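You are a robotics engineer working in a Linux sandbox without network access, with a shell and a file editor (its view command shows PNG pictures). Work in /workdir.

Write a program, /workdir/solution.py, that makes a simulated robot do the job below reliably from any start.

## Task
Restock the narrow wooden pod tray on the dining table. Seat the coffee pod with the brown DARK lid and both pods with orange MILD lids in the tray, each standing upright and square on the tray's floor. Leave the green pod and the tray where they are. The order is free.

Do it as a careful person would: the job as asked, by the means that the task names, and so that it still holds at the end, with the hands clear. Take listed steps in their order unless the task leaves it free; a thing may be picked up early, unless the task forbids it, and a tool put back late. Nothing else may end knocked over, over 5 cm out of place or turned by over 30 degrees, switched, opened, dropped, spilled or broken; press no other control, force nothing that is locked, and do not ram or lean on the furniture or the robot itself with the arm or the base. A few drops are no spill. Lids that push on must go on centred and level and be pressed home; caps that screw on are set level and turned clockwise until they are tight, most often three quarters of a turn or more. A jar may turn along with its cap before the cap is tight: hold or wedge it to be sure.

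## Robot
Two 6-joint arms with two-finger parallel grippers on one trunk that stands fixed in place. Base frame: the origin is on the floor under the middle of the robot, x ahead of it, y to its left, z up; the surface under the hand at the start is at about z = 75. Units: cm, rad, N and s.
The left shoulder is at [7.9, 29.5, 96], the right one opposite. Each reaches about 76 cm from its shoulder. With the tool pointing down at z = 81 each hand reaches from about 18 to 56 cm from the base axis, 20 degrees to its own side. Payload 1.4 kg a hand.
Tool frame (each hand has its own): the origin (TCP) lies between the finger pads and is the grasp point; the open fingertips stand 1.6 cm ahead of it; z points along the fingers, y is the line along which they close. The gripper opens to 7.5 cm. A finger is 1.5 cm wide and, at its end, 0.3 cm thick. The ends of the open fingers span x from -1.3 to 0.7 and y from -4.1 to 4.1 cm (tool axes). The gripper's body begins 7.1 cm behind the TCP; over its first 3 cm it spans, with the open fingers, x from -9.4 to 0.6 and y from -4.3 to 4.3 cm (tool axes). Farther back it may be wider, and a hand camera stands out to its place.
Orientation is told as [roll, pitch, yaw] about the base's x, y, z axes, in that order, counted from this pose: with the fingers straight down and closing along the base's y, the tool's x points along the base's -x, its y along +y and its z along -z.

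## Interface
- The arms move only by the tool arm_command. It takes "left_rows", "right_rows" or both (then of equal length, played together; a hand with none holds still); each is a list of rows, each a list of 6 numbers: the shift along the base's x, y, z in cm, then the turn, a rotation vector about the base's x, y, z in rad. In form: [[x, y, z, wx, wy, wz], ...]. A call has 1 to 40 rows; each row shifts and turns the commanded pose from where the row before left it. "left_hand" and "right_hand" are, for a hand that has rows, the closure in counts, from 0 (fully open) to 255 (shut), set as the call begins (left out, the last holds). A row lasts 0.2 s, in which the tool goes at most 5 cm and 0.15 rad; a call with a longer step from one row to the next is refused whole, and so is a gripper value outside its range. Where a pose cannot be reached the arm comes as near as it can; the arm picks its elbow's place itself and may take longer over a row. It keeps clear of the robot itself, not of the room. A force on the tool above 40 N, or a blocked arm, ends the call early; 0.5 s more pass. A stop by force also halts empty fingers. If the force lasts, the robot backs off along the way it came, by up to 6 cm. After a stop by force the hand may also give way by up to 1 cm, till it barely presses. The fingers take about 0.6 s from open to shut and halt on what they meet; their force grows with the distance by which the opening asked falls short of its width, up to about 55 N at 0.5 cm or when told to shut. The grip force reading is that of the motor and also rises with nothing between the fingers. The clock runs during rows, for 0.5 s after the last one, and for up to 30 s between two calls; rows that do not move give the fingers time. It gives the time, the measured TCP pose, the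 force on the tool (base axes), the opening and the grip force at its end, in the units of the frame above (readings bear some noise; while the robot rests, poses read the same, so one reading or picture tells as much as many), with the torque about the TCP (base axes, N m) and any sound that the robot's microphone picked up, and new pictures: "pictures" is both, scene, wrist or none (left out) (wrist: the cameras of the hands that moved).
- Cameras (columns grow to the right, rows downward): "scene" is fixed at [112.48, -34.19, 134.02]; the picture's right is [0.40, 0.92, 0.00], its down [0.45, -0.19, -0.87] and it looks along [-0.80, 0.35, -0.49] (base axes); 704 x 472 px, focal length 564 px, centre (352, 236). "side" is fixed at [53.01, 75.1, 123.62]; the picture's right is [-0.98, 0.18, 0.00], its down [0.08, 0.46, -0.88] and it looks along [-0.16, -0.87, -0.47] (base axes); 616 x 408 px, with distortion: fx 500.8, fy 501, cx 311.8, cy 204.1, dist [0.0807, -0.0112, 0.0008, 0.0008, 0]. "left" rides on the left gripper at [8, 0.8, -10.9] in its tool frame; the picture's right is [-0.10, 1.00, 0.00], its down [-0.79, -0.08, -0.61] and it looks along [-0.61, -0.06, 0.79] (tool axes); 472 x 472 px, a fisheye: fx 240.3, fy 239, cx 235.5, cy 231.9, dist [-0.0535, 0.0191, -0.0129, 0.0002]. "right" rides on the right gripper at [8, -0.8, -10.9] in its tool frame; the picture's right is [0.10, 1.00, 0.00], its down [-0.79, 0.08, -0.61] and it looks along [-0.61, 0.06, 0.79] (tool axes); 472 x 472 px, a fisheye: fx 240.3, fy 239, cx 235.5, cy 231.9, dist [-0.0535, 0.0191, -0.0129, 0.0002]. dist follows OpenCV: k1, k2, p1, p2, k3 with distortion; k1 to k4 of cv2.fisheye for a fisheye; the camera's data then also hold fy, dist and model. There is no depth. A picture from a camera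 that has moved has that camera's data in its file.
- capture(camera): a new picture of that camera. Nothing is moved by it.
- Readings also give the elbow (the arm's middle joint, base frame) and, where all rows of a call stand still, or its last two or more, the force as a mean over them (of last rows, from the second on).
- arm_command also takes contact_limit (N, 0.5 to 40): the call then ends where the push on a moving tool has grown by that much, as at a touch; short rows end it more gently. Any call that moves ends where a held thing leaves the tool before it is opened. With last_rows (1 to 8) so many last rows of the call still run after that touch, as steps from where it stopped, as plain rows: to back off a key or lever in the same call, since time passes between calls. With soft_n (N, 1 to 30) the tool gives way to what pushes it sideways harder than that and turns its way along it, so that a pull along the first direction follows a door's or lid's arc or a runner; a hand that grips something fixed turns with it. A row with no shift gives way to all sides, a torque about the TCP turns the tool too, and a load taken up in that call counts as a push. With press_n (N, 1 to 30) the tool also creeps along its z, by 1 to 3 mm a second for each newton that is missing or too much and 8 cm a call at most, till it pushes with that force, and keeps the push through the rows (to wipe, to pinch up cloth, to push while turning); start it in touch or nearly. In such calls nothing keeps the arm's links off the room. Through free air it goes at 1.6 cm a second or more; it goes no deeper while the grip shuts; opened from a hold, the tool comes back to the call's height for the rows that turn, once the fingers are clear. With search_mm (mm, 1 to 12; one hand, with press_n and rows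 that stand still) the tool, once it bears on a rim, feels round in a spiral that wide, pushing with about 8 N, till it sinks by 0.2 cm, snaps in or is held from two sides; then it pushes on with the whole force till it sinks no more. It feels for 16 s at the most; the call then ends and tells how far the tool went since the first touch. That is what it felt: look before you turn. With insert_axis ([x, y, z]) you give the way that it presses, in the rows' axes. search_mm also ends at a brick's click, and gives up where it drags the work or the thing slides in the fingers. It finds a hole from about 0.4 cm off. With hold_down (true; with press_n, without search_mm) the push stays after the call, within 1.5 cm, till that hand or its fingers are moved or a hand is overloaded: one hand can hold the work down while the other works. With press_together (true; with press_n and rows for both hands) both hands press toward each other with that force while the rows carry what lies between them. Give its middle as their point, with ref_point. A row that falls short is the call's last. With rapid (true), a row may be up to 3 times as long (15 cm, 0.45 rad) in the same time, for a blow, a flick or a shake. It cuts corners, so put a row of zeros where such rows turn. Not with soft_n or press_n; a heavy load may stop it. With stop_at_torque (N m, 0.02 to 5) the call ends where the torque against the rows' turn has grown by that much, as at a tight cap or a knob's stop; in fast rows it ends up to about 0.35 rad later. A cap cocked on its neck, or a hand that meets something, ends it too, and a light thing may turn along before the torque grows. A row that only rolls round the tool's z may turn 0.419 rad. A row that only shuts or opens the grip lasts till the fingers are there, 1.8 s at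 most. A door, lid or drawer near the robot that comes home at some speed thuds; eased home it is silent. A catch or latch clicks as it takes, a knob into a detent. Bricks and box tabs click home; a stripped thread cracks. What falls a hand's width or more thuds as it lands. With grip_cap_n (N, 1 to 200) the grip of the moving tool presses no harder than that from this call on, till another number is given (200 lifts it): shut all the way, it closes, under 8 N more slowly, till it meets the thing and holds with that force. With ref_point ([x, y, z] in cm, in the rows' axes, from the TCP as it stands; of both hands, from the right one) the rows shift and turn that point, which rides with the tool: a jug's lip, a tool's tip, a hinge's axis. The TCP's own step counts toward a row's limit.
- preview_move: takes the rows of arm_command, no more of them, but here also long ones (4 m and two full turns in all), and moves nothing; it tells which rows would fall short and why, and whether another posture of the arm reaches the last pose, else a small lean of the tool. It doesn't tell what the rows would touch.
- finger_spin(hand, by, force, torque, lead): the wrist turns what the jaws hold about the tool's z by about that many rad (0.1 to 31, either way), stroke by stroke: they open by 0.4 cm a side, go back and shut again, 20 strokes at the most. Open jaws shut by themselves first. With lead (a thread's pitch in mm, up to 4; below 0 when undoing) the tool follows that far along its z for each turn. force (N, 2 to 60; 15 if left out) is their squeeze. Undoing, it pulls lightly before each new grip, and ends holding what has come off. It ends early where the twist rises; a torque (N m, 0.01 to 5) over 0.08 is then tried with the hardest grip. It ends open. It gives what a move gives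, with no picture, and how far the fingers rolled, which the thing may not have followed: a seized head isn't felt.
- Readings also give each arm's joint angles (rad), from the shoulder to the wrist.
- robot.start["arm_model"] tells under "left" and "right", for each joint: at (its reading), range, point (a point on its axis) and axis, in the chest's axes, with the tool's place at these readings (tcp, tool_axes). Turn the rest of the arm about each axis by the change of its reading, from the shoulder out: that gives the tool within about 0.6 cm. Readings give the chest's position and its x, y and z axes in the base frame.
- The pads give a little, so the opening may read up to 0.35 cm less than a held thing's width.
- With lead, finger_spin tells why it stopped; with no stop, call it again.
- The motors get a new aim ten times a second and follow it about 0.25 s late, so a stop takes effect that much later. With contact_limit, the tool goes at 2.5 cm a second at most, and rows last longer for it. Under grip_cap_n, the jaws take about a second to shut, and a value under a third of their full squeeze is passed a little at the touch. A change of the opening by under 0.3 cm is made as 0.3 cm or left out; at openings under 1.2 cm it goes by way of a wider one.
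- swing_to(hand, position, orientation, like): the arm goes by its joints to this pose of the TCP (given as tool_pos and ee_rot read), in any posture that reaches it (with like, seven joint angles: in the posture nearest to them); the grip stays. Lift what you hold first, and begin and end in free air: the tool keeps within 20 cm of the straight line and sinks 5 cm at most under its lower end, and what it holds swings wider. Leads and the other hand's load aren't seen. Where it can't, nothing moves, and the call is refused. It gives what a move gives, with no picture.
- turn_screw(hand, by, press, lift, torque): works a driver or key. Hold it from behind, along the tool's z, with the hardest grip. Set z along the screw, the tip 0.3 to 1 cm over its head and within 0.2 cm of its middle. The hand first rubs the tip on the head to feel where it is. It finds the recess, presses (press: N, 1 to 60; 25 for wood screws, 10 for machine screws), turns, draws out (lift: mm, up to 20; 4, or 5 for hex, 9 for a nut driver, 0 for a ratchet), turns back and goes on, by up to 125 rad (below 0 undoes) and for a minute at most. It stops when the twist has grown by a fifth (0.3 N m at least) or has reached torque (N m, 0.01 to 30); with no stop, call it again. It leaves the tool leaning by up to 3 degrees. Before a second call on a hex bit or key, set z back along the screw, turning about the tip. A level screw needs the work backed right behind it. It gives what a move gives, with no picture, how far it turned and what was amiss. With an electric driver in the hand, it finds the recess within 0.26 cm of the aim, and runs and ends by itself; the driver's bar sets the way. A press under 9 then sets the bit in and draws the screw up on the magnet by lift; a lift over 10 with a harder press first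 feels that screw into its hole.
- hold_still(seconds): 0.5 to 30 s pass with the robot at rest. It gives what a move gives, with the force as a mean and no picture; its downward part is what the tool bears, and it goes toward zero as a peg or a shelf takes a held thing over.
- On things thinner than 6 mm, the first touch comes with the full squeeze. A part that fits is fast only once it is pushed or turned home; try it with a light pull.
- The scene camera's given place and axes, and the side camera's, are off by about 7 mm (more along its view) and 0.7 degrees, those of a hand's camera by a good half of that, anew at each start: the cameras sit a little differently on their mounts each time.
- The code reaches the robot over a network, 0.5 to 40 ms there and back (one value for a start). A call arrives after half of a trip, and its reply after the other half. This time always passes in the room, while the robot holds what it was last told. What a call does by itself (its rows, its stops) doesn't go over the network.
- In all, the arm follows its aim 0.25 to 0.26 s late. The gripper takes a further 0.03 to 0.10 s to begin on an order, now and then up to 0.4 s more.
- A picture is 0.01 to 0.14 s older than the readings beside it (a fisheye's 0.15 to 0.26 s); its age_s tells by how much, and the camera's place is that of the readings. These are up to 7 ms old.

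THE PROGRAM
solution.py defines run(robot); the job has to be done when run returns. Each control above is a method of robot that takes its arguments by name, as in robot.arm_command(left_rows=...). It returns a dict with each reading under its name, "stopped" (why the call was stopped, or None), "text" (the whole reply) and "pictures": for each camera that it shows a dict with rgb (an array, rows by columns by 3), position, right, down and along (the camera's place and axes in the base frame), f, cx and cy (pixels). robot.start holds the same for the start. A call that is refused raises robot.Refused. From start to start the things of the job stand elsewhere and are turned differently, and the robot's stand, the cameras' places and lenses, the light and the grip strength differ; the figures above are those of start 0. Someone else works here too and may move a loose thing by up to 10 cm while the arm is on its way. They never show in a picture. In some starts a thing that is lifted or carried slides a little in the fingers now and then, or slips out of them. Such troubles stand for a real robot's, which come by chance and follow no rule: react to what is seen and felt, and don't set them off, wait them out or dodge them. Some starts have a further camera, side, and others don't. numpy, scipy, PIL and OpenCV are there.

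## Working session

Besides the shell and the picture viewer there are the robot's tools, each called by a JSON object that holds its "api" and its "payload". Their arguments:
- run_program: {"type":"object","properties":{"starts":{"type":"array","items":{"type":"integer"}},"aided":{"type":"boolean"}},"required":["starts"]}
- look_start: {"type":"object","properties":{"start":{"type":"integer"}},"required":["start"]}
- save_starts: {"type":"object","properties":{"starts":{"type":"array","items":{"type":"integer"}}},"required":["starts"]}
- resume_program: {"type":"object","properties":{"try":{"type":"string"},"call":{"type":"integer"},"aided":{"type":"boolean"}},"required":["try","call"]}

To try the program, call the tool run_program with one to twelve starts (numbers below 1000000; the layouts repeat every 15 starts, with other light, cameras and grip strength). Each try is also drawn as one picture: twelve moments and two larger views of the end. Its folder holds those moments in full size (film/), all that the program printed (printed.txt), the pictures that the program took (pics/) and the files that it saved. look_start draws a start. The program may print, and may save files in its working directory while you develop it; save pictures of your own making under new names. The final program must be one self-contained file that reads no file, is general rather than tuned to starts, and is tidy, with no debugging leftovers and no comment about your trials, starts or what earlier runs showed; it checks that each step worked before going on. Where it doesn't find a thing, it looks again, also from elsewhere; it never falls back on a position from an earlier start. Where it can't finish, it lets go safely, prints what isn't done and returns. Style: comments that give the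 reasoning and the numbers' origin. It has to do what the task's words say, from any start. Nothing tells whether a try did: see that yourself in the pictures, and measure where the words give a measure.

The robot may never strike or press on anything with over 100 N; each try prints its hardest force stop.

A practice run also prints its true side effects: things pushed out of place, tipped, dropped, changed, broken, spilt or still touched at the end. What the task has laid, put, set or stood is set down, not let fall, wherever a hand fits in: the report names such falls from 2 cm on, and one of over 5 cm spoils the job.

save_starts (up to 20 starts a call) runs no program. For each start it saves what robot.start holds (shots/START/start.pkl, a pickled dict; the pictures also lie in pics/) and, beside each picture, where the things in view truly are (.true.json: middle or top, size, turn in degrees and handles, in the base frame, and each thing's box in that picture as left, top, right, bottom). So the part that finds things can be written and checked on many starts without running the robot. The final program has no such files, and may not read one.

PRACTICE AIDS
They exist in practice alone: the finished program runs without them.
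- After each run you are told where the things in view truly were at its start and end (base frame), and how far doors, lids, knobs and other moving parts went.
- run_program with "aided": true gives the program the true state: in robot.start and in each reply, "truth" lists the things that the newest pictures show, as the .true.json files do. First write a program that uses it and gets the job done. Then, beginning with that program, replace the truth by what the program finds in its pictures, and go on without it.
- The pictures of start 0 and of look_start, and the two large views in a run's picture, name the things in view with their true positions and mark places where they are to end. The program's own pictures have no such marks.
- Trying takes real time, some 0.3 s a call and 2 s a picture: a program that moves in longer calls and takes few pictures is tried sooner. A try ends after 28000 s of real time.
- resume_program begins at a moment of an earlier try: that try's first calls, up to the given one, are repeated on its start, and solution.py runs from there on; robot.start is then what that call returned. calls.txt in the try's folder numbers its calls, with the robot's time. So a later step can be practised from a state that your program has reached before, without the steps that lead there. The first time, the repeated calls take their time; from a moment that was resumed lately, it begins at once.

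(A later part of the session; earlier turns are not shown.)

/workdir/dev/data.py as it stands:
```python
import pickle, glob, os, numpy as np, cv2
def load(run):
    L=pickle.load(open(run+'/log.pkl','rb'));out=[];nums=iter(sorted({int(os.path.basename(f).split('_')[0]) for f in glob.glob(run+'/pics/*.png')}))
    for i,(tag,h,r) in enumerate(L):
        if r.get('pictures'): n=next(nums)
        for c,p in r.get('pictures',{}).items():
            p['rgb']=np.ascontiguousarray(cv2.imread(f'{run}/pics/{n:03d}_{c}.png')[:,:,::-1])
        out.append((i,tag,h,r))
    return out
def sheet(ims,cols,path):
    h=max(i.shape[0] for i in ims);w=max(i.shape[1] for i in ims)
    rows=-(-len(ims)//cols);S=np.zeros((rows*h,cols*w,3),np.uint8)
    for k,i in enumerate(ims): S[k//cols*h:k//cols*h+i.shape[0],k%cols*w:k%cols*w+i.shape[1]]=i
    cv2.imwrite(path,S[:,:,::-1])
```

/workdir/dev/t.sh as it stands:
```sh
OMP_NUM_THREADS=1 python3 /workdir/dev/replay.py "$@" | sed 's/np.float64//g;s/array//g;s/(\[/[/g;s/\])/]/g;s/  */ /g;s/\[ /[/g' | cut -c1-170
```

```bash
cd /workdir; time CODE=dev/sol_022.py UPTO=421 timeout 560 sh dev/t.sh runs/022_start147 370 421 387,393,396,399,405,408
```

```text
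371 fit HeldPod [-0.33 -0.02 0.15] sup 0.78 n 31 lean 113 fix [0. 0. 0.]
371 fit HeldPod [-0.43 -0.02 0.7 ] sup 0.62 n 26 lean 98 fix [0. 0. 0.]
371 fit HeldPod [-0.19 -0.01 -0.29] sup 0.65 n 26 lean 130 fix [0. 0. 0.]
371 fit HeldPod [-0.49 -0.01 0.82] sup 0.64 n 28 lean 112 fix [0. 0. 0.]
371 fit HeldPod [-0.6 -0.01 1.31] sup 0.77 n 33 lean 97 fix [0. 0. 0.]
371 fit HeldPod [-0.57 0.04 1.07] sup 0.45 n 20 lean 128 fix [0. 0. 0.]
371 fit HeldPod [-0.2 -0.02 -0.27] sup 0.87 n 34 lean 117 fix [0. 0. 0.]
371 fit HeldPod [-0.1 -0.07 -0.62] sup 0.62 n 23 lean 95 fix [0. 0. 0.]
371 fit HeldPod [-0.08 -0.02 -0.6 ] sup 0.82 n 32 lean 128 fix [0. 0. 0.]
371 fit HeldPod [-0.3 -0.06 0.18] sup 0.45 n 24 lean 78 fix [0. 0. 0.]
371 fit HeldPod [-0.12 0.03 0.31] sup 0.43 n 25 lean 145 fix [0. 0. 0.]
371 fit HeldPod [-0.13 -0.07 0.3 ] sup 0.36 n 18 lean 63 fix [0. 0. 0.]
371 fit HeldPod [-0.02 0.04 0.64] sup 0.34 n 21 lean 161 fix [0. 0. 0.]
371 fit HeldPod [-0.24 -0.06 0.56] sup 0.52 n 25 lean 47 fix [0. 0. 0.]
371 fit HeldPod [-0.41 -0.02 0.24] sup 0.21 n 13 lean 178 fix [0. 0. 0.]
371 fit HeldPod [-0.41 -0.08 0.36] sup 0.17 n 8 lean 27 fix [0. 0. 0.]
371 fit HeldPod [-0.42 -0.01 0.13] sup 0.07 n 4 lean 161 fix [0. 0. 0.]
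371 fit HeldPod [-0.45 0. -0.18] sup 0.39 n 12 lean 11 fix [0. 0. 0.]
371 fit HeldPod [-0.38 -0.01 0.25] sup 0.19 n 5 lean 144 fix [0. 0. 0.]
371 fit HeldPod [-0.39 -0.03 0.26] sup 0.46 n 17 lean 9 fix [0. 0. 0.]
371 fit HeldPod [-0.4 0.01 0.29] sup 0.19 n 5 lean 127 fix [0. 0. 0.]
371 fit HeldPod [-0.43 -0.04 0.18] sup 0.52 n 14 lean 26 fix [0. 0. 0.]
371 fit HeldPod [-0.44 0. 0.29] sup 0.31 n 19 lean 113 fix [0. 0. 0.]
371 fit HeldPod [-0.42 0.01 0.16] sup 0.43 n 13 lean 41 fix [0. 0. 0.]
371 fit HeldPod [-0.42 -0.01 0.21] sup 0.27 n 16 lean 93 fix [0. 0. 0.]
371 fit HeldPod [-0.69 0. 0.38] sup 0.40 n 14 lean 52 fix [0. 0. 0.]
371 fit HeldPod [-0.33 -0.02 0.04] sup 0.31 n 17 lean 70 fix [0. 0. 0.]
371 plan ('left', (5.2), [40.11, 14.15, 87.37], [49. , -1.45, 80.1 ], [-150., -40., -82., 55.])
372 l cmd [8.06 -7.31 -0.22] got [7.86 -7.32 0.46] at [47.73 6.72 88.11] F [-3.5, 0.3, 0.0] w 4.49 
374 fit HeldPod [-0.33 -0.01 0.07] sup 0.92 n 34 lean 114 fix [0. 0. 0.]
374 fit HeldPod [-0.43 -0.01 0.4 ] sup 0.62 n 24 lean 97 fix [0. 0. 0.]
374 fit HeldPod [-0.21 -0.02 -0.59] sup 0.71 n 27 lean 131 fix [0. 0. 0.]
374 fit HeldPod [0.36 -0.03 1. ] sup 0.47 n 21 lean 114 fix [0. 0. 0.]
374 fit HeldPod [0.07 -0.01 0.61] sup 0.60 n 24 lean 95 fix [0. 0. 0.]
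374 fit HeldPod [0.32 -0.05 0.64] sup 0.51 n 23 lean 130 fix [0. 0. 0.]
374 fit HeldPod [-0.74 -0.02 -0.17] sup 0.53 n 19 lean 113 fix [0. 0. 0.]
374 fit HeldPod [-1.2 -0. -0.05] sup 0.35 n 17 lean 96 fix [0. 0. 0.]
374 fit HeldPod [-0.63 -0.01 -0.37] sup 0.46 n 16 lean 127 fix [0. 0. 0.]
374 fit HeldPod [-0.44 -0.04 0.33] sup 0.56 n 28 lean 78 fix [0. 0. 0.]
374 fit HeldPod [-0.04 -0.02 -0.37] sup 0.55 n 29 lean 144 fix [0. 0. 0.]
374 fit HeldPod [-0.13 -0.04 0.25] sup 0.31 n 14 lean 62 fix [0. 0. 0.]
374 fit HeldPod [0.31 0.01 -0.03] sup 0.44 n 25 lean 157 fix [0. 0. 0.]
374 fit HeldPod [-0.31 0. 0.22] sup 0.38 n 14 lean 47 fix [0. 0. 0.]
374 fit HeldPod [-0.12 0.01 0.37] sup 0.17 n 10 lean 179 fix [0. 0. 0.]
374 fit HeldPod [-0.2 -0.08 0.43] sup 0.25 n 13 lean 28 fix [0. 0. 0.]
374 fit HeldPod [-0.05 -0. 0.55] sup 0.15 n 9 lean 162 fix [0. 0. 0.]
374 fit HeldPod [-0.32 -0.08 0.35] sup 0.50 n 21 lean 9 fix [0. 0. 0.]
374 fit HeldPod [-0.34 -0. 0.2 ] sup 0.26 n 7 lean 144 fix [0. 0. 0.]
374 fit HeldPod [-0.34 -0.07 0.22] sup 0.48 n 20 lean 7 fix [0. 0. 0.]
374 fit HeldPod [-0.58 -0.03 -0.32] sup 0.42 n 25 lean 126 fix [0. 0. 0.]
374 fit HeldPod [-0.37 -0.05 0.13] sup 0.44 n 14 lean 26 fix [0. 0. 0.]
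374 fit HeldPod [-0.13 -0.04 0.21] sup 0.50 n 31 lean 111 fix [0. 0. 0.]
374 fit HeldPod [-0.36 -0.05 0.13] sup 0.48 n 16 lean 41 fix [0. 0. 0.]
374 fit HeldPod [-0.2 0.01 0.54] sup 0.48 n 29 lean 98 fix [0. 0. 0.]
374 fit HeldPod [-0.35 -0.04 0.21] sup 0.36 n 13 lean 58 fix [0. 0. 0.]
374 fit HeldPod [-0.26 -0.02 0.03] sup 0.31 n 17 lean 69 fix [0. 0. 0.]
374 look 374 fix [-2.68 -1.55 0.49] tray ([42.55, -3.69], 18, (0.88)) w[42.88 -3.2 ]
374 plan ('left', (5.1), [47.75, 6.48, 88.84], [49.88, -1.34, 80.1 ], [-150., -40., -15., 55.])
375 l cmd [-8.71 -5.15 -0.68] got [-8.46 -4.94 -0.78] at [39.27 1.78 87.33] F [-2.5, 3.0, 0.0] w 4.49 
377 fit HeldPod [-0.31 -0.02 0.01] sup 0.95 n 35 lean 114 fix [0. 0. 0.]
377 fit HeldPod [-0.41 -0.03 0.68] sup 0.85 n 34 lean 102 fix [0. 0. 0.]
377 fit HeldPod [-0.26 -0.05 -0.32] sup 0.84 n 32 lean 129 fix [0. 0. 0.]
377 fit HeldPod [0.55 -0.01 0.93] sup 0.48 n 21 lean 115 fix [0. 0. 0.]
377 fit HeldPod [0.67 -0.04 0.45] sup 0.44 n 19 lean 93 fix [0. 0. 0.]
377 fit HeldPod [0.63 -0.04 0.78] sup 0.42 n 19 lean 129 fix [0. 0. 0.]
377 fit HeldPod [-0.31 -0.02 -0.05] sup 0.95 n 35 lean 115 fix [0. 0. 0.]
377 fit HeldPod [-1.24 -0.01 -0.26] sup 0.26 n 12 lean 96 fix [0. 0. 0.]
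377 fit HeldPod [-0.24 -0.05 -0.56] sup 0.74 n 28 lean 130 fix [0. 0. 0.]
377 fit HeldPod [-0.36 -0.03 0.18] sup 0.33 n 16 lean 79 fix [0. 0. 0.]
377 fit HeldPod [-0.02 -0.04 -0.33] sup 0.53 n 29 lean 145 fix [0. 0. 0.]
377 fit HeldPod [-0.09 -0.04 0.24] sup 0.23 n 11 lean 64 fix [0. 0. 0.]
377 fit HeldPod [0.33 -0.05 -0.08] sup 0.32 n 19 lean 158 fix [0. 0. 0.]
377 fit HeldPod [-0.16 -0. 0.28] sup 0.31 n 11 lean 48 fix [0. 0. 0.]
377 fit HeldPod [0.08 0.03 0.41] sup 0.18 n 11 lean 179 fix [0. 0. 0.]
377 fit HeldPod [-0.22 -0.08 0.41] sup 0.12 n 6 lean 29 fix [0. 0. 0.]
377 fit HeldPod [-0.28 -0.01 0.17] sup 0.04 n 1 lean 161 fix [0. 0. 0.]
377 fit HeldPod [-0.32 -0.01 -0.02] sup 0.13 n 4 lean 12 fix [0. 0. 0.]
377 fit HeldPod [-0.37 -0.01 -0.01] sup 0.04 n 1 lean 143 fix [0. 0. 0.]
377 fit HeldPod [-0.23 -0.02 0.11] sup 0.22 n 7 lean 4 fix [0. 0. 0.]
377 fit HeldPod [-0.39 -0.02 -0.06] sup 0.12 n 7 lean 125 fix [0. 0. 0.]
377 fit HeldPod [-0.31 -0.01 0.11] sup 0.50 n 12 lean 26 fix [0. 0. 0.]
377 fit HeldPod [-0.29 0. 0.23] sup 0.11 n 6 lean 111 fix [0. 0. 0.]
377 fit HeldPod [-0.32 -0.01 0.08] sup 0.48 n 13 lean 40 fix [0. 0. 0.]
377 fit HeldPod [0.05 -0.03 0.67] sup 0.23 n 13 lean 89 fix [0. 0. 0.]
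377 fit HeldPod [-0.37 -0. 0.15] sup 0.31 n 10 lean 59 fix [0. 0. 0.]
377 fit HeldPod [-0.24 0. 0.02] sup 0.39 n 19 lean 69 fix [0. 0. 0.]
377 look 377 fix [-4.57 -3.23 0.88] tray ([43.36, -3.26], 16, (1.0)) w[35.47 -5.16] w[43.02 -3.03]
377 plan ('left', (3.4), [39.38, 1.75, 88.51], [50.81, -1.14, 80.1 ], [-150., -40., -82., 55.])
378 l cmd [9.68 11.21 0.1 ] got [9.47 11.15 0.17] at [48.74 12.93 87.5 ] F [-5.2, -0.5, -0.3] w 4.49 
380 fit HeldPod [-0.31 -0.01 0.04] sup 1.00 n 37 lean 116 fix [0. 0. 0.]
380 fit HeldPod [-0.35 -0.03 0.38] sup 0.74 n 28 lean 100 fix [0. 0. 0.]
380 fit HeldPod [-0.15 -0.01 -0.55] sup 0.82 n 31 lean 132 fix [0. 0. 0.]
380 fit HeldPod [0.22 -0.04 0.75] sup 0.66 n 27 lean 117 fix [0. 0. 0.]
380 fit HeldPod [0.39 -0.07 0.32] sup 0.61 n 25 lean 96 fix [0. 0. 0.]
380 fit HeldPod [0.34 -0.04 0.49] sup 0.62 n 28 lean 132 fix [0. 0. 0.]
380 fit HeldPod [-0.87 -0.01 -0.5 ] sup 0.58 n 19 lean 115 fix [0. 0. 0.]
380 fit HeldPod [-1.18 0.01 -0.65] sup 0.29 n 13 lean 98 fix [0. 0. 0.]
380 fit HeldPod [-0.17 -0. -0.61] sup 0.84 n 32 lean 131 fix [0. 0. 0.]
380 fit HeldPod [-0.38 -0.04 0.22] sup 0.49 n 24 lean 81 fix [0. 0. 0.]
380 fit HeldPod [0.02 -0. -0.18] sup 0.54 n 29 lean 145 fix [0. 0. 0.]
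380 fit HeldPod [-0.02 -0.05 -0.01] sup 0.45 n 21 lean 65 fix [0. 0. 0.]
380 fit HeldPod [-0.02 0.04 0.07] sup 0.21 n 12 lean 163 fix [0. 0. 0.]
380 fit HeldPod [-0.37 -0. 0.27] sup 0.49 n 18 lean 49 fix [0. 0. 0.]
380 fit HeldPod [-0.16 -0. 0.17] sup 0.12 n 7 lean 177 fix [0. 0. 0.]
380 fit HeldPod [-0.17 -0.1 0.2 ] sup 0.20 n 10 lean 30 fix [0. 0. 0.]
380 fit HeldPod [-0.34 -0.02 -0.09] sup 0.23 n 6 lean 159 fix [0. 0. 0.]
380 fit HeldPod [-0.33 -0.08 0.03] sup 0.27 n 11 lean 13 fix [0. 0. 0.]
380 fit HeldPod [-0.27 -0.01 0.05] sup 0.23 n 6 lean 142 fix [0. 0. 0.]
380 fit HeldPod [-0.3 -0.05 0.15] sup 0.40 n 17 lean 7 fix [0. 0. 0.]
380 fit HeldPod [-0.52 -0.01 -0.41] sup 0.36 n 9 lean 125 fix [0. 0. 0.]
380 fit HeldPod [-0.29 -0.06 0.11] sup 0.34 n 11 lean 24 fix [0. 0. 0.]
380 fit HeldPod [-0.34 -0.02 0.03] sup 0.58 n 35 lean 109 fix [0. 0. 0.]
380 fit HeldPod [-0.3 -0.03 0.02] sup 0.48 n 15 lean 38 fix [0. 0. 0.]
380 fit HeldPod [-0.35 -0.04 -0.01] sup 0.39 n 21 lean 88 fix [0. 0. 0.]
380 fit HeldPod [-0.27 -0.05 0.15] sup 0.14 n 5 lean 56 fix [0. 0. 0.]
380 fit HeldPod [-0.25 -0.06 -0.02] sup 0.31 n 16 lean 70 fix [0. 0. 0.]
380 look 380 fix [-2.25 -1.35 0.32] tray ([42.16, -3.76], 18, (0.87)) w[42.59 -3.05]
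380 plan ('left', (4.4), [48.76, 12.72, 88.06], [49.84, -1.28, 80.1 ], [-150., -40., -15., 55.])
381 l cmd [-15.57 -9.74 -0.08] got [-15.54 -9.67 -0.16] at [33.21 3.26 87.35] F [-2.0, 3.1, -0.4] w 4.49 
383 fit HeldPod [-0.2 -0.02 0.21] sup 0.92 n 36 lean 118 fix [0. 0. 0.]
383 fit HeldPod [-0.13 -0.03 0.85] sup 0.70 n 28 lean 104 fix [0. 0. 0.]
383 fit HeldPod [-0.03 -0.02 -0.26] sup 0.88 n 35 lean 132 fix [0. 0. 0.]
383 fit HeldPod [-0.03 -0.02 0.52] sup 0.68 n 28 lean 116 fix [0. 0. 0.]
383 fit HeldPod [0.3 0.01 0.65] sup 0.51 n 21 lean 99 fix [0. 0. 0.]
383 fit HeldPod [0.15 -0.03 0.15] sup 0.76 n 32 lean 133 fix [0. 0. 0.]
383 fit HeldPod [-0.95 -0.04 -0.46] sup 0.40 n 14 lean 115 fix [0. 0. 0.]
383 fit HeldPod [-1.17 -0.03 -0.4 ] sup 0.38 n 12 lean 100 fix [0. 0. 0.]
383 fit HeldPod [-0.1 -0.04 -0.26] sup 0.69 n 27 lean 131 fix [0. 0. 0.]
383 fit HeldPod [-0.18 -0.05 0.2 ] sup 0.38 n 19 lean 84 fix [0. 0. 0.]
383 fit HeldPod [0.19 -0.05 0.03] sup 0.56 n 32 lean 144 fix [0. 0. 0.]
383 fit HeldPod [0.03 -0.05 0.22] sup 0.24 n 12 lean 67 fix [0. 0. 0.]
383 fit HeldPod [0.15 -0.03 0.47] sup 0.18 n 11 lean 165 fix [0. 0. 0.]
383 fit HeldPod [-0.21 -0.01 0.28] sup 0.18 n 7 lean 50 fix [0. 0. 0.]
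383 fit HeldPod [-0.08 0.03 0.27] sup 0.09 n 5 lean 178 fix [0. 0. 0.]
383 fit HeldPod [-0.17 -0.03 0.4 ] sup 0.14 n 6 lean 33 fix [0. 0. 0.]
383 fit HeldPod [-0.18 -0. 0.21] sup 0.08 n 2 lean 158 fix [0. 0. 0.]
383 fit HeldPod [-0.22 -0.01 0.12] sup 0.17 n 5 lean 14 fix [0. 0. 0.]
383 fit HeldPod [-0.34 -0.01 -0.01] sup 0.04 n 1 lean 141 fix [0. 0. 0.]
383 fit HeldPod [-0.26 -0.01 0.09] sup 0.31 n 10 lean 2 fix [0. 0. 0.]
383 fit HeldPod [-0.35 -0.01 -0.05] sup 0.12 n 7 lean 122 fix [0. 0. 0.]
383 fit HeldPod [-0.28 -0.01 0.12] sup 0.42 n 10 lean 23 fix [0. 0. 0.]
383 fit HeldPod [-0.29 -0.01 0.11] sup 0.04 n 2 lean 107 fix [0. 0. 0.]
383 fit HeldPod [-0.32 -0.01 0.02] sup 0.50 n 13 lean 38 fix [0. 0. 0.]
383 fit HeldPod [-0.66 -0.02 -0.55] sup 0.25 n 13 lean 88 fix [0. 0. 0.]
383 fit HeldPod [-0.31 -0.01 0.18] sup 0.38 n 12 lean 55 fix [0. 0. 0.]
383 fit HeldPod [-0.62 0.01 -0.07] sup 0.39 n 20 lean 68 fix [0. 0. 0.]
383 look 383 fix [-2.39 -3.64 0.3 ] tray ([42.76, -2.46], 14, (0.78)) w[33.96 -3.12]
383 plan ('left', (3.7), [33.48, 3.15, 87.73], [50.26, -0.63, 80.1 ], [-150., -40., -22., 55.])
383 fit Tray [42.44 -1.78 75. ] sup 0.86 n 48 lean 0 fix [0.09 -3.77 0.16]
384 fit HeldPod [-0.2 -0.03 0.21] sup 0.95 n 37 lean 118 fix [0. 0. 0.]
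384 fit HeldPod [-0.13 -0.05 0.88] sup 0.88 n 36 lean 104 fix [0. 0. 0.]
384 fit HeldPod [-0.02 -0.04 -0.2 ] sup 0.88 n 35 lean 134 fix [0. 0. 0.]
384 fit HeldPod [0.18 -0.03 0.82] sup 0.53 n 23 lean 118 fix [0. 0. 0.]
384 fit HeldPod [0.3 -0.03 0.65] sup 0.50 n 21 lean 100 fix [0. 0. 0.]
384 fit HeldPod [0.27 -0.04 0.18] sup 0.51 n 29 lean 136 fix [0. 0. 0.]
384 fit HeldPod [-0.22 -0.03 0.15] sup 1.00 n 39 lean 119 fix [0. 0. 0.]
384 fit HeldPod [-0.97 -0.04 -0.25] sup 0.32 n 11 lean 100 fix [0. 0. 0.]
384 fit HeldPod [-0.09 -0.04 -0.21] sup 0.85 n 34 lean 132 fix [0. 0. 0.]
384 fit HeldPod [-0.23 -0.06 0.53] sup 0.46 n 24 lean 85 fix [0. 0. 0.]
384 fit HeldPod [0.21 -0.06 0.16] sup 0.50 n 29 lean 146 fix [0. 0. 0.]
384 fit HeldPod [-0.06 -0.05 0.36] sup 0.26 n 13 lean 69 fix [0. 0. 0.]
384 fit HeldPod [0.32 -0.03 0.82] sup 0.22 n 14 lean 165 fix [0. 0. 0.]
384 fit HeldPod [-0.19 -0.04 0.34] sup 0.30 n 12 lean 50 fix [0. 0. 0.]
384 fit HeldPod [0.12 -0. 0.42] sup 0.11 n 7 lean 175 fix [0. 0. 0.]
384 fit HeldPod [-0.14 -0.03 0.38] sup 0.07 n 3 lean 32 fix [0. 0. 0.]
384 fit HeldPod [-0.05 -0.01 0.4 ] sup 0.04 n 1 lean 157 fix [0. 0. 0.]
384 fit HeldPod [-0.12 -0. 0.28] sup 0.29 n 9 lean 14 fix [0. 0. 0.]
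384 fit HeldPod [-0.16 -0.02 0.25] sup 0.08 n 2 lean 139 fix [0. 0. 0.]
384 fit HeldPod [-0.24 -0.02 0.08] sup 0.26 n 8 lean 3 fix [0. 0. 0.]
384 fit HeldPod [-0.1 -0.01 0.37] sup 0.05 n 3 lean 124 fix [0. 0. 0.]
384 fit HeldPod [-0.23 -0.02 0.11] sup 0.28 n 10 lean 21 fix [0. 0. 0.]
384 fit HeldPod [-0.15 -0.01 0.38] sup 0.05 n 3 lean 106 fix [0. 0. 0.]
384 fit HeldPod [-0.29 -0.02 -0.02] sup 0.48 n 13 lean 37 fix [0. 0. 0.]
384 fit HeldPod [-0.11 -0.02 0.42] sup 0.06 n 3 lean 89 fix [0. 0. 0.]
384 fit HeldPod [-0.26 -0.02 0.17] sup 0.52 n 15 lean 54 fix [0. 0. 0.]
384 fit HeldPod [-0.7 -0.01 0.15] sup 0.33 n 17 lean 66 fix [0. 0. 0.]
384 fit Tray [42.44 -1.75 75. ] sup 0.88 n 49 lean 0 fix [0.33 -3.66 0.21]
385 l cmd [16.75 -3.2 2.09] got [16.7 -3.31 1.94] at [49.91 -0.06 89.3 ] F [-4.5, 2.2, 0.2] w 4.49 
387 fit HeldPod [-0.21 -0.03 0.16] sup 0.97 n 38 lean 119 fix [0. 0. 0.]
387 fit HeldPod [-0.17 -0.03 0.75] sup 0.72 n 29 lean 108 fix [0. 0. 0.]
387 fit HeldPod [-0.06 -0.06 -0.13] sup 0.85 n 34 lean 134 fix [0. 0. 0.]
387 fit HeldPod [0.38 -0.03 0.93] sup 0.51 n 23 lean 122 fix [0. 0. 0.]
387 fit HeldPod [0.37 -0.04 0.6 ] sup 0.39 n 16 lean 99 fix [0. 0. 0.]
387 fit HeldPod [0.13 -0.08 0.26] sup 0.60 n 34 lean 137 fix [0. 0. 0.]
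387 fit HeldPod [-0.81 -0.05 -0.33] sup 0.39 n 14 lean 118 fix [0. 0. 0.]
387 fit HeldPod [-1.08 -0.02 -0.14] sup 0.41 n 14 lean 104 fix [0. 0. 0.]
387 fit HeldPod [-0.7 -0.03 -0.52] sup 0.19 n 7 lean 133 fix [0. 0. 0.]
387 fit HeldPod [-0.18 -0.07 0.07] sup 0.38 n 19 lean 84 fix [0. 0. 0.]
387 fit HeldPod [0.22 -0.06 0.38] sup 0.43 n 25 lean 149 fix [0. 0. 0.]
387 fit HeldPod [-0.03 -0.07 0.13] sup 0.41 n 20 lean 69 fix [0. 0. 0.]
387 fit HeldPod [0.13 -0.01 0.31] sup 0.15 n 9 lean 169 fix [0. 0. 0.]
387 fit HeldPod [-0.12 -0.05 0.11] sup 0.47 n 18 lean 52 fix [0. 0. 0.]
387 fit HeldPod [-0.04 -0.02 0.33] sup 0.05 n 3 lean 173 fix [0. 0. 0.]
387 fit HeldPod [-0.17 -0.04 0.21] sup 0.11 n 4 lean 33 fix [0. 0. 0.]
387 fit HeldPod [-0.08 -0.04 0.32] sup 0.19 n 5 lean 156 fix [0. 0. 0.]
387 fit HeldPod [-0.26 -0.04 0.11] sup 0.17 n 5 lean 14 fix [0. 0. 0.]
387 fit HeldPod [-0.2 -0.04 0.15] sup 0.17 n 4 lean 138 fix [0. 0. 0.]
387 fit HeldPod [-0.26 -0.03 0.09] sup 0.38 n 12 lean 3 fix [0. 0. 0.]
387 fit HeldPod [-0.12 -0.07 0.22] sup 0.26 n 15 lean 122 fix [0. 0. 0.]
387 fit HeldPod [-0.17 -0.03 0.16] sup 0.21 n 7 lean 15 fix [0. 0. 0.]
387 fit HeldPod [-0.19 -0.03 0.24] sup 0.22 n 12 lean 106 fix [0. 0. 0.]
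387 fit HeldPod [-0.29 -0.03 -0.05] sup 0.46 n 12 lean 35 fix [0. 0. 0.]
387 fit HeldPod [-0.24 -0.03 0.13] sup 0.06 n 3 lean 87 fix [0. 0. 0.]
387 fit HeldPod [-0.3 -0.03 0.18] sup 0.52 n 15 lean 54 fix [0. 0. 0.]
387 fit HeldPod [-0.62 -0.03 0.03] sup 0.32 n 16 lean 66 fix [0. 0. 0.]
387 fit Tray [42.41 -1.71 75. ] sup 0.55 n 16 lean 0 fix [0.03 -3.75 0.26]
388 l cmd [-0.03 0.13 -5.65] got [0. -0.13 -4.8 ] at [49.93 -0.22 84.49] F [0.2, 0.2, 1.5] w 4.49 
390 fit HeldPod [-0.21 -0.02 0.15] sup 0.95 n 36 lean 119 fix [0. 0. 0.]
390 fit HeldPod [-0.22 -0.03 0.75] sup 0.72 n 29 lean 108 fix [0. 0. 0.]
390 fit HeldPod [-0.06 -0.05 -0.15] sup 0.85 n 34 lean 134 fix [0. 0. 0.]
390 fit HeldPod [0.36 -0.03 0.97] sup 0.38 n 17 lean 121 fix [0. 0. 0.]
390 fit HeldPod [-0.04 -0.03 0.76] sup 0.41 n 17 lean 105 fix [0. 0. 0.]
390 fit HeldPod [0.06 -0.06 0.3 ] sup 0.54 n 31 lean 137 fix [0. 0. 0.]
390 fit HeldPod [-0.2 -0.01 0.09] sup 0.92 n 35 lean 120 fix [0. 0. 0.]
390 fit HeldPod [-1.03 -0.03 -0.18] sup 0.44 n 15 lean 103 fix [0. 0. 0.]
390 fit HeldPod [-0.09 -0.04 -0.21] sup 0.87 n 34 lean 132 fix [0. 0. 0.]
390 fit HeldPod [-0.25 -0.04 0.31] sup 0.40 n 20 lean 86 fix [0. 0. 0.]
390 fit HeldPod [0.21 -0.06 0.34] sup 0.39 n 23 lean 148 fix [0. 0. 0.]
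390 fit HeldPod [-0.01 -0.06 0.09] sup 0.45 n 22 lean 69 fix [0. 0. 0.]
390 fit HeldPod [0.22 -0.03 0.52] sup 0.20 n 12 lean 168 fix [0. 0. 0.]
390 fit HeldPod [-0.17 0. 0.28] sup 0.43 n 16 lean 52 fix [0. 0. 0.]
390 fit HeldPod [-0.18 -0.03 0.15] sup 0.07 n 4 lean 173 fix [0. 0. 0.]
390 fit HeldPod [-0.13 -0.03 0.3 ] sup 0.40 n 4 lean 35 fix [0. 0. 0.]
390 fit HeldPod [-0.24 -0.03 0.11] sup 0.16 n 4 lean 155 fix [0. 0. 0.]
390 fit HeldPod [-0.25 -0.03 0.16] sup 0.23 n 7 lean 14 fix [0. 0. 0.]
390 fit HeldPod [-0.19 -0.03 0.2 ] sup 0.17 n 4 lean 138 fix [0. 0. 0.]
390 fit HeldPod [-0.27 -0.02 0.09] sup 0.34 n 11 lean 4 fix [0. 0. 0.]
390 fit HeldPod [-0.23 -0.03 0.13] sup 0.29 n 17 lean 122 fix [0. 0. 0.]
390 fit HeldPod [-0.18 -0.03 0.15] sup 0.32 n 11 lean 16 fix [0. 0. 0.]
390 fit HeldPod [-0.21 -0.03 0.18] sup 0.20 n 11 lean 105 fix [0. 0. 0.]
390 fit HeldPod [-0.29 -0.03 -0.03] sup 0.48 n 13 lean 36 fix [0. 0. 0.]
390 fit HeldPod [-0.23 -0.03 0.13] sup 0.09 n 5 lean 87 fix [0. 0. 0.]
390 fit HeldPod [-0.27 -0.03 0.16] sup 0.59 n 17 lean 53 fix [0. 0. 0.]
390 fit HeldPod [-0.6 -0.03 0.11] sup 0.29 n 14 lean 65 fix [0. 0. 0.]
390 fit Tray [42.79 -2.66 75. ] sup 0.69 n 27 lean 0 fix [-2.52 -3.35 0.88]
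391 l cmd [0.35 -0.27 -3.3 ] got [0.3 -0.08 -3.73] at [50.23 -0.29 80.75] F [-1.8, 0.3, 2.2] w 4.49 
393 fit Tray [42.83 -2.78 75. ] sup 0.68 n 21 lean 0 fix [-2.49 -3.14 1.04]
394 l cmd [0.12 -0.32 -1.1 ] got [0.02 -0.11 -1.1 ] at [50.26 -0.4 79.65] F [-2.3, 1.8, 2.4] w 4.49 
396 fit Tray [42.94 -3.01 75. ] sup 0.50 n 16 lean 0 fix [-3.38 -2.69 1.17]
397 l cmd [0. 0. -0.45] got [0.13 -0.09 -0.3 ] at [50.4 -0.49 79.35] F [-2.6, 1.1, 2.1] w 4.49 
399 fit Tray [42.99 -3.1 75. ] sup 0.55 n 17 lean 0 fix [-3.79 -2.5 1.24]
400 l cmd [0. 0. -0.45] got [0.31 -0.21 -0.03] at [50.71 -0.7 79.32] F [-3.7, 1.5, 3.8] w 4.49 
402 fit Tray [43.02 -3.12 75. ] sup 0.58 n 18 lean 0 fix [-3.98 -2.42 1.29]
403 l cmd [0. 0. -0.45] got [0.22 -0.24 0. ] at [50.94 -0.94 79.32] F [-3.2, 2.8, 4.2] w 4.49 
405 fit Tray [43.06 -3.18 75. ] sup 0.58 n 18 lean 0 fix [-3.99 -2.48 1.31]
406 l cmd [0. 0. -0.45] got [0.21 -0.14 -0.03] at [51.15 -1.08 79.29] F [-2.5, 2.1, 3.6] w 4.49 
408 fit Tray [43.08 -3.17 75. ] sup 0.45 n 13 lean 0 fix [-3.99 -2.51 1.34]
408 PRINT Setback: the tray has moved
409 l cmd [0. 0. 9.14] got [-0.84 0.53 6.31] at [50.31 -0.55 85.6 ] F [2.3, -0.9, -3.8] w 4.47 
410 l cmd [0. 0. 2.83] got [0.09 0.05 2.72] at [50.4 -0.5 88.32] F [0.2, 1.0, -2.3] w 4.47 
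412 fit HeldPod [0.21 -0.02 0.27] sup 0.47 n 19 lean 119 fix [0. 0. 0.]
412 fit HeldPod [-0.17 -0.01 0.31] sup 0.39 n 15 lean 103 fix [0. 0. 0.]
412 fit HeldPod [0.35 -0.04 0.15] sup 0.38 n 16 lean 130 fix [0. 0. 0.]
412 fit HeldPod [0.76 -0.01 0.83] sup 0.93 n 41 lean 120 fix [0. 0. 0.]
412 fit HeldPod [0.86 -0.03 1.12] sup 0.50 n 22 lean 99 fix [0. 0. 0.]
412 fit HeldPod [0.87 -0.02 0.83] sup 0.89 n 40 lean 128 fix [0. 0. 0.]
412 fit HeldPod [-0.51 -0.01 -0.4 ] sup 0.40 n 14 lean 117 fix [0. 0. 0.]
412 fit HeldPod [-0.92 -0. -0.42] sup 0.45 n 15 lean 101 fix [0. 0. 0.]
412 fit HeldPod [-0.87 0.05 -0.49] sup 0.17 n 6 lean 135 fix [0. 0. 0.]
412 fit HeldPod [-0.24 -0.02 0.2 ] sup 0.24 n 12 lean 83 fix [0. 0. 0.]
412 fit HeldPod [0. 0.02 0.24] sup 0.25 n 14 lean 147 fix [0. 0. 0.]
412 fit HeldPod [-0.32 -0.01 0.03] sup 0.36 n 16 lean 66 fix [0. 0. 0.]
412 fit HeldPod [-0.37 -0.04 -0.06] sup 0.16 n 9 lean 168 fix [0. 0. 0.]
412 fit HeldPod [-0.16 -0.01 0.23] sup 0.32 n 12 lean 51 fix [0. 0. 0.]
412 fit HeldPod [-0.28 0.02 0.03] sup 0.12 n 7 lean 172 fix [0. 0. 0.]
412 fit HeldPod [-0.55 -0.04 -0.01] sup 0.45 n 17 lean 30 fix [0. 0. 0.]
412 fit HeldPod [-0.3 0.01 -0.08] sup 0.32 n 8 lean 155 fix [0. 0. 0.]
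412 fit HeldPod [-0.17 -0. 0.38] sup 0.09 n 3 lean 16 fix [0. 0. 0.]
412 fit HeldPod [-0.3 -0. 0.05] sup 0.28 n 7 lean 138 fix [0. 0. 0.]
412 fit HeldPod [-0.47 -0.01 0.14] sup 0.38 n 12 lean 4 fix [0. 0. 0.]
412 fit HeldPod [-0.42 -0.02 0.02] sup 0.31 n 18 lean 121 fix [0. 0. 0.]
412 fit HeldPod [-0.27 -0.01 0.15] sup 0.33 n 12 lean 20 fix [0. 0. 0.]
412 fit HeldPod [-0.27 -0. 0.11] sup 0.33 n 18 lean 104 fix [0. 0. 0.]
412 fit HeldPod [-0.39 -0.01 0.04] sup 0.56 n 15 lean 36 fix [0. 0. 0.]
412 fit HeldPod [-0.1 -0.04 0.15] sup 0.19 n 10 lean 87 fix [0. 0. 0.]
412 fit HeldPod [-0.14 -0.01 0.11] sup 0.43 n 12 lean 51 fix [0. 0. 0.]
412 fit HeldPod [-0.21 -0.01 0.05] sup 0.31 n 15 lean 66 fix [0. 0. 0.]
412 plan ('left', (3.4), [50.6 , -0.58, 87.12], [50.26, -0.63, 80.1 ], [-150., -40., -15., 40.])
413 l cmd [-4.74 1.11 -0.9 ] got [-4.78 1.3 -0.66] at [45.63 0.79 87.67] F [-0.6, 1.3, -1.9] w 4.47 
415 fit HeldPod [0.86 -0.01 0.82] sup 0.91 n 41 lean 127 fix [0. 0. 0.]
415 fit HeldPod [0.76 -0.02 1.11] sup 0.86 n 38 lean 114 fix [0. 0. 0.]
415 fit HeldPod [1.16 -0.02 1.03] sup 0.55 n 39 lean 141 fix [0. 0. 0.]
415 fit HeldPod [0.96 -0.04 1.25] sup 0.63 n 45 lean 131 fix [0. 0. 0.]
415 fit HeldPod [0.73 -0.02 1.49] sup 0.82 n 36 lean 112 fix [0. 0. 0.]
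415 fit HeldPod [1.31 -0.03 1.31] sup 0.51 n 38 lean 145 fix [0. 0. 0.]
415 fit HeldPod [0.32 -0. -0.18] sup 0.62 n 25 lean 128 fix [0. 0. 0.]
415 fit HeldPod [0.27 -0. 0.42] sup 0.68 n 28 lean 114 fix [0. 0. 0.]
415 fit HeldPod [0.64 -0.01 -0.02] sup 0.64 n 37 lean 139 fix [0. 0. 0.]
415 fit HeldPod [0.88 -0.07 0.9 ] sup 0.70 n 31 lean 93 fix [0. 0. 0.]
415 fit HeldPod [1.11 -0.01 0.78] sup 0.30 n 21 lean 161 fix [0. 0. 0.]
415 fit HeldPod [0.75 -0.05 1.19] sup 0.53 n 31 lean 81 fix [0. 0. 0.]
415 fit HeldPod [1.24 0.05 1.18] sup 0.18 n 13 lean 177 fix [0. 0. 0.]
415 fit HeldPod [0.98 -0.05 1.39] sup 0.37 n 22 lean 61 fix [0. 0. 0.]
415 fit HeldPod [0.99 -0.01 1.13] sup 0.18 n 6 lean 163 fix [0. 0. 0.]
415 fit HeldPod [0.94 -0.05 0.74] sup 0.44 n 21 lean 42 fix [0. 0. 0.]
415 fit HeldPod [1.04 -0.04 0.99] sup 0.25 n 8 lean 146 fix [0. 0. 0.]
415 fit HeldPod [0.98 -0.02 1.05] sup 0.20 n 11 lean 28 fix [0. 0. 0.]
415 fit HeldPod [1.25 -0.02 1.49] sup 0.26 n 18 lean 130 fix [0. 0. 0.]
415 fit HeldPod [0.88 -0.02 0.97] sup 0.42 n 16 lean 8 fix [0. 0. 0.]
415 fit HeldPod [1.23 -0.02 1.28] sup 0.18 n 12 lean 110 fix [0. 0. 0.]
415 fit HeldPod [0.79 -0.03 0.71] sup 0.14 n 5 lean 10 fix [0. 0. 0.]
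415 fit HeldPod [0.99 -0.06 0.99] sup 0.23 n 14 lean 93 fix [0. 0. 0.]
415 fit HeldPod [0.96 -0.03 0.95] sup 0.18 n 7 lean 24 fix [0. 0. 0.]
415 fit HeldPod [0.54 -0.02 0.52] sup 0.49 n 24 lean 74 fix [0. 0. 0.]
415 fit HeldPod [0.51 -0.03 0.73] sup 0.25 n 7 lean 48 fix [0. 0. 0.]
415 fit HeldPod [0.66 0. 0.87] sup 0.47 n 15 lean 60 fix [0. 0. 0.]
415 look 415 fix [-3.76 -3.63 0.25] tray None w[43.01 -2.92] w[35.31 -4.79] g[54.53 -18.5 ]
415 plan ('left', (2.9), [45.59, 0.72, 86.75], [50.26, -0.63, 80.1 ], [-150., -40., -82., 45.])
416 l cmd [3.46 7.43 -0.25] got [3.46 7.21 0.93] at [49.1 7.99 88.61] F [-4.8, 0.9, -0.6] w 4.47 
418 fit HeldPod [0.78 -0.01 0.97] sup 1.00 n 45 lean 123 fix [0. 0. 0.]
418 look 418 fix [-2.3 -1. 0.3] tray ([42.14, -3.44], 18, (1.0)) w[42.51 -2.87] w[34.67 -5.57]
418 plan ('left', (4.1), [49.13, 7.79, 87.68], [49.64, -1. , 80.1 ], [-150., -40., -82., 55.])
418 fit Tray [42.11 -3.43 75. ] sup 1.00 n 55 lean 0 fix [-2.38 -0.87 0.24]
419 fit HeldPod [0.77 -0. 0.96] sup 1.00 n 45 lean 122 fix [0. 0. 0.]
419 fit Tray [42.17 -3.52 75. ] sup 1.00 n 55 lean 0 fix [-2.51 -1.14 0.31]
420 l cmd [0.48 -9.73 2.22] got [0.91 -9.23 2.4 ] at [50.01 -1.24 91.01] F [2.2, -0.7, -0.2] w 1.58 stopped in row 6 (left hand): the held thing left the tool; the comman
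420 PRINT Setback: the left arm was stopped (stopped in row 6 (left hand): the held thing left the tool; the commanded pose is now the measured one)
421 l cmd [0. 0. 0.] got [0.03 0.05 -0.01] at [50.04 -1.19 91. ] F [-0.6, 0.5, -0.2] w 6.22 
END enough
real	6m0.394s
user	5m57.437s
sys	0m1.607s
```

```bash
cd /workdir; cmp solution.py dev/sol_020.py && echo "solution.py = sol_020"; cmp dev/sol.py dev/sol_022.py && echo "sol.py = sol_022"; ls runs | tail -8; ps aux | grep -c "replay.py"
```

```text
solution.py = sol_020
sol.py = sol_022
022_start107
022_start110
022_start142
022_start147
022_start150
022_start151
022_start153
022_start154
1
```

View /workdir/dev/m0.png

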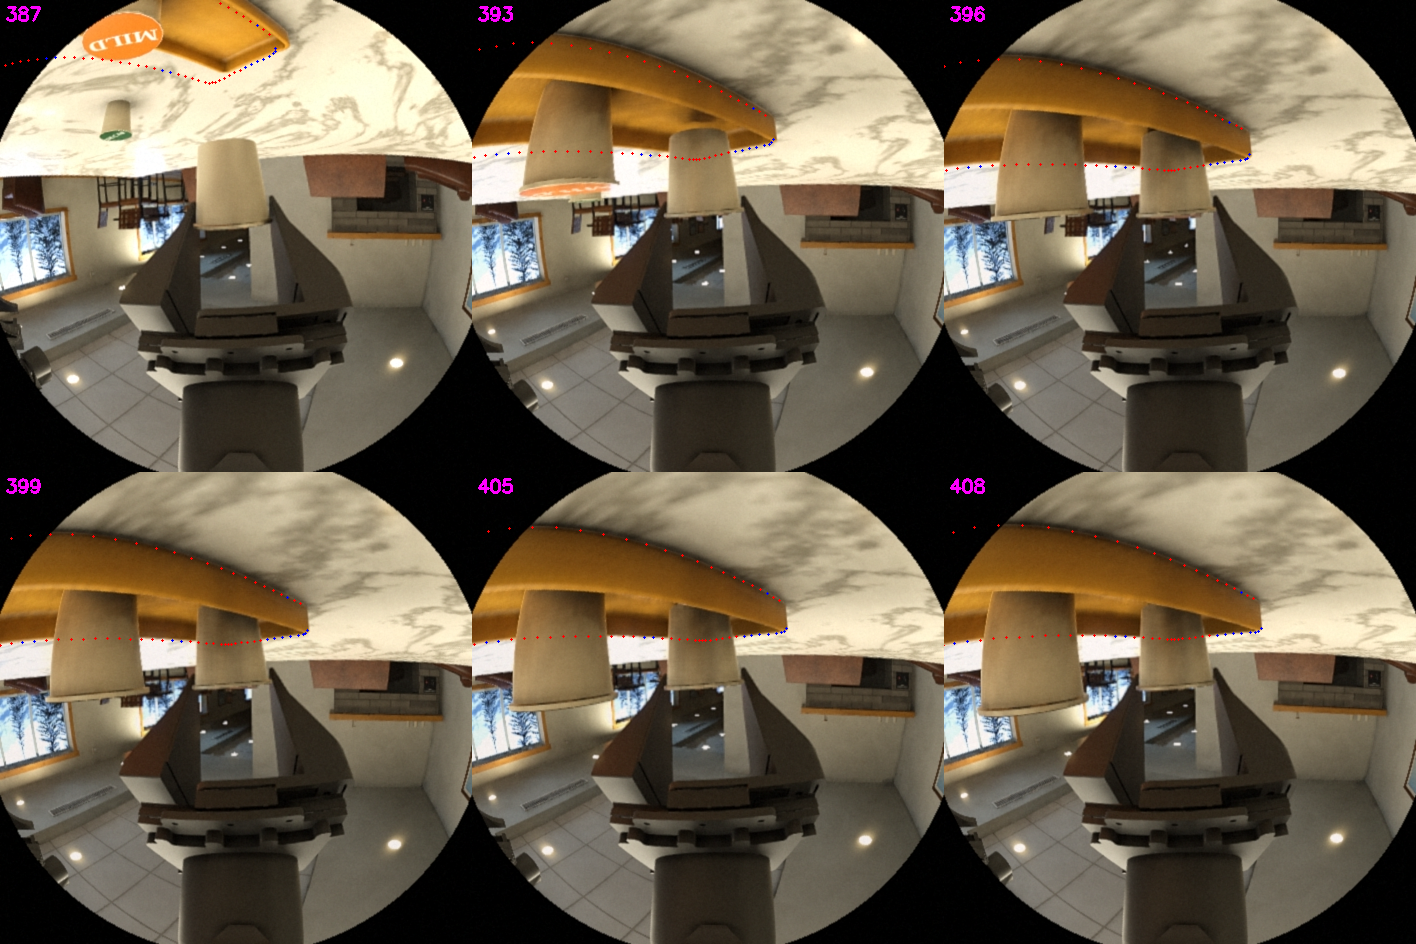

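```bash
cd /workdir; sed -n 1136,1290p dev/sol.py
```

```text
    balls += [(x, 0, -11.7, 1) for x in (0, 2, 4, 6)] + [(8.7, 0, -11.8, 2.3)]      # the camera on its arm
    return np.array(balls + [(-4.4, 0, -12, 3), (-8.5, 0, -16.6, 4)])               # the motor, the wrist


def box_gap(points, half):
    """How far these points are from a box round the origin; below 0 inside it."""
    beyond = np.abs(points) - half
    return np.linalg.norm(np.maximum(beyond, 0), axis=-1) + np.minimum(beyond.max(-1), 0)


def lean_cost(angle, parts=1):
    """The cost of a lean, or of one of its equal parts.

    A pod that is let go leaning rocks upright from up to 35 degrees. Half of that is allowed.
    """
    angle = parts * ((angle + np.pi) % (2 * np.pi) - np.pi)
    return np.where(np.abs(angle) < 0.3, 60 * angle ** 2 / parts, np.inf)


def hold_of(pod, yaw, tilt):
    """The tool's tilt at which this pod is upright, if it is gripped with this yaw and tilt."""
    axis = pod.axes[:, 2]
    return tilt + np.arctan2(heading(yaw) @ axis, axis[2])


class Planner:
    """Chooses the order of the pods, their places, the hands and the tool's poses.

    The costs are rough weights: about 1 for a gap of 1.5 cm to something, or for
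    a pose 2 cm from the end of the arm's reach.
    """

    def __init__(self, scene, loose, spots, failures):
        self.scene, self.loose, self.spots, self.failures, self.memo = scene, loose, spots, failures, {}
        self.balls = {False: hand_balls(OPEN_WIDTH), True: hand_balls(RELEASE_WIDTH)}
        self.held = {}      # a pod that is in the hand: its hold
        self.begun = {}     # a pod whose grip is to stay as it is, if it can: its yaw and tilt

    def remembered(self, method, *arguments):
        key = (method.__name__, *arguments)
        if key not in self.memo:
            self.memo[key] = method(*arguments)
        return self.memo[key]

    def reach_costs(self, name, site):
        """For each pose at this pod: how awkward it is for the arm."""
        position = grip_place(site, POSES)
        margin = np.minimum(joint_margins(name, position, POSES),
                            joint_margins(name, position + HOVER * UP, POSES) + 0.1).min(0)
        outward = np.arctan2(site.origin[1] - 30 * SIDE[name], site.origin[0] - 6)
        cost = 15 * np.maximum(0.25 - margin, 0) + 0.6 * (POSE_YAW - outward) ** 2 + 3 * (POSE_TILT - 0.2) ** 2
        for holder, place, yaw, tilt in self.failures:      # try another way than one that failed here
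            if holder == name and apart(place, site.origin) < 4.0:
                cost += 4 * np.exp(-((POSE_YAW - yaw) ** 2 + (POSE_TILT - tilt) ** 2) / 0.25 ** 2)
        return np.where(margin > 0.04, cost, np.inf)

    def gaps(self, site, putting, other):
        """For each pose at this pod: the hand's gap to another pod, or (None) to all else."""
        usable = np.isfinite(np.minimum(*(self.remembered(self.reach_costs, name, site) for name in SIDE)))
        balls = self.balls[putting]
        points = grip_place(site, POSES[usable])[:, None] + np.einsum("nij,kj->nki", POSES[usable], balls[:, :3])
        slack = np.where(balls[:, 2] < -8, 1.0, 0.0)     # far from the fingers, errors of tilt count
        if other is not None:
            local = other.local(points) + POD_HEIGHT / 2 * UP
            gap = box_gap(np.stack([np.hypot(local[..., 0], local[..., 1]), local[..., 2]], -1),
                          [POD_RADIUS, POD_HEIGHT / 2]) - slack
        else:
            # Heights are known better than places, so a third of the gap will do above the table.
            table = 3 * (points[..., 2] - balls[:, 3] - TABLE_Z - 0.1 - 0.6 * slack) + balls[:, 3]
            beam = box_gap(points - [5, 0, 81.5], [10.5, 44, 4]) - 0.5     # the robot's own
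            gap = np.minimum(table, beam)
            tray = self.scene.tray
            if tray is not None:
                wall = box_gap(tray.local(points) - TRAY_SIZE[2] / 2 * UP, TRAY_SIZE / 2) - slack
                fingertips = tray.holds(site.middle()) & (balls[:, 2] > -3)     # grip_place() sees to these
                gap = np.minimum(gap, np.where(fingertips, np.inf, wall))
        gaps = np.zeros(len(POSES))
        gaps[usable] = (gap - balls[:, 3]).min(-1)
        return gaps

    def best_poses(self, name, site, putting, others):
        """For each of the HOLDS: the cost of the best pose at this pod, and which it is."""
        if site in self.held:
            return lean_cost(self.held[site] - HOLDS, 2), np.zeros(len(HOLDS), int)
        gap = np.min([self.remembered(self.gaps, site, putting, other) for other in (None, *others)], 0)
        askew = np.arcsin(np.clip(POSES[:, :, 1] @ site.axes[:, 2], -1, 1))
        cost = (self.remembered(self.reach_costs, name, site) + lean_cost(askew)
                + np.where(gap > 0, np.maximum(2.5 - gap, 0) ** 2, np.inf))
        if site in self.begun:
            cost += 15 * (np.abs(np.c_[POSE_YAW, POSE_TILT] - self.begun[site]).max(1) > 0.25)
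        if putting:
            cost += sum(0.5 * max(7.2 - apart(site.origin, other.middle()), 0) ** 2 for other in others)
        cost = cost[:, None] + lean_cost(hold_of(site, POSE_YAW, POSE_TILT)[:, None] - HOLDS, 2)
        return cost.min(0), cost.argmin(0)

    def choices(self, name, site, putting, others):
        # No part of the hand is farther than 20 cm from the TCP.
        near = frozenset(other for other in others if apart(other.origin, site.origin) < 20)
        return self.remembered(self.best_poses, name, site, putting, near)

    def direct(self, pod, goal, others, names=SIDE):
        """The best move that takes this pod to the goal in one grip."""
        moves = []
        for name in names:
            grip_cost, grips = self.choices(name, pod, False, others)
            put_cost, puts = self.choices(name, goal, True, others)
            k = np.argmin(grip_cost + put_cost)
            moves.append(Move(grip_cost[k] + put_cost[k] + 0.01 * apart(pod.origin, goal.origin), name, pod, goal,
                              *((POSE_YAW[pose], POSE_TILT[pose]) for pose in (grips[k], puts[k]))))
        return min(moves, key=lambda move: move.cost)

    def relayed(self, pod, goal, others, names=SIDE):
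        """A stand-in for two moves, with a halt on the table between them."""
        grip = min(self.choices(name, pod, False, others)[0].min() for name in names)
        put = min(self.choices(name, goal, True, others)[0].min() for name in SIDE)
        return Move(15 + grip + put, None, pod, goal, None, None)

    def halt(self, pod, goal, others, names):
        """The best move to a free spot on the table, with a view to the move from there to the goal.

        One grip turns a pod by a quarter turn at most, and only if the wrist can swing
        that way. So a fallen pod may first have to be laid down in another direction.
        """
        best, tray = (np.inf, None), self.scene.tray
        spots = [spot for spot in self.spots if all(apart(spot, other.middle()) > 9 for other in others)
                 and box_gap(tray.local(spot)[:2], TRAY_SIZE[:2] / 2) > 6]
        spots.sort(key=lambda spot: apart(spot, pod.middle()))
        for spot, axes in [*itertools.product(spots, RESTS[:1]), *itertools.product(spots, RESTS[2::2])]:
            laid = resting(spot, axes)
            cost = 30 * laid.fallen()       # dearer than any fair way to stand it up
            if best[0] < cost + 12:         # a fair way will do; to try them all takes a minute
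                break
            move = self.direct(pod, laid, others, names)
            cost += move.cost
            if cost < best[0]:
                cost += min(self.direct(laid, goal, others).cost, 30)
            if cost < best[0]:
                best = (cost, move._replace(seats=False))
        return best[1]

    def next_move(self, first=None, names=SIDE):
        """The first move of the best plan for all loose pods (None if there is none).

        first and names hold it to one pod and one hand.
        """
        scene = self.scene
        loose = [pod for pod in self.loose if pod is not first] + ([first] if first is not None else [])
        staying = [pod for pod in scene.pods if pod not in loose]
        if scene.tray is None or not loose:
            return None
        slots = [Pod(scene.tray.world(np.array([x, 0, TRAY_FLOOR + POD_HEIGHT])), "warm") for x in SLOTS]
        best = (np.inf, None, None)
        for order in itertools.permutations(loose):
            if first not in (None, order[0]):
                continue
```

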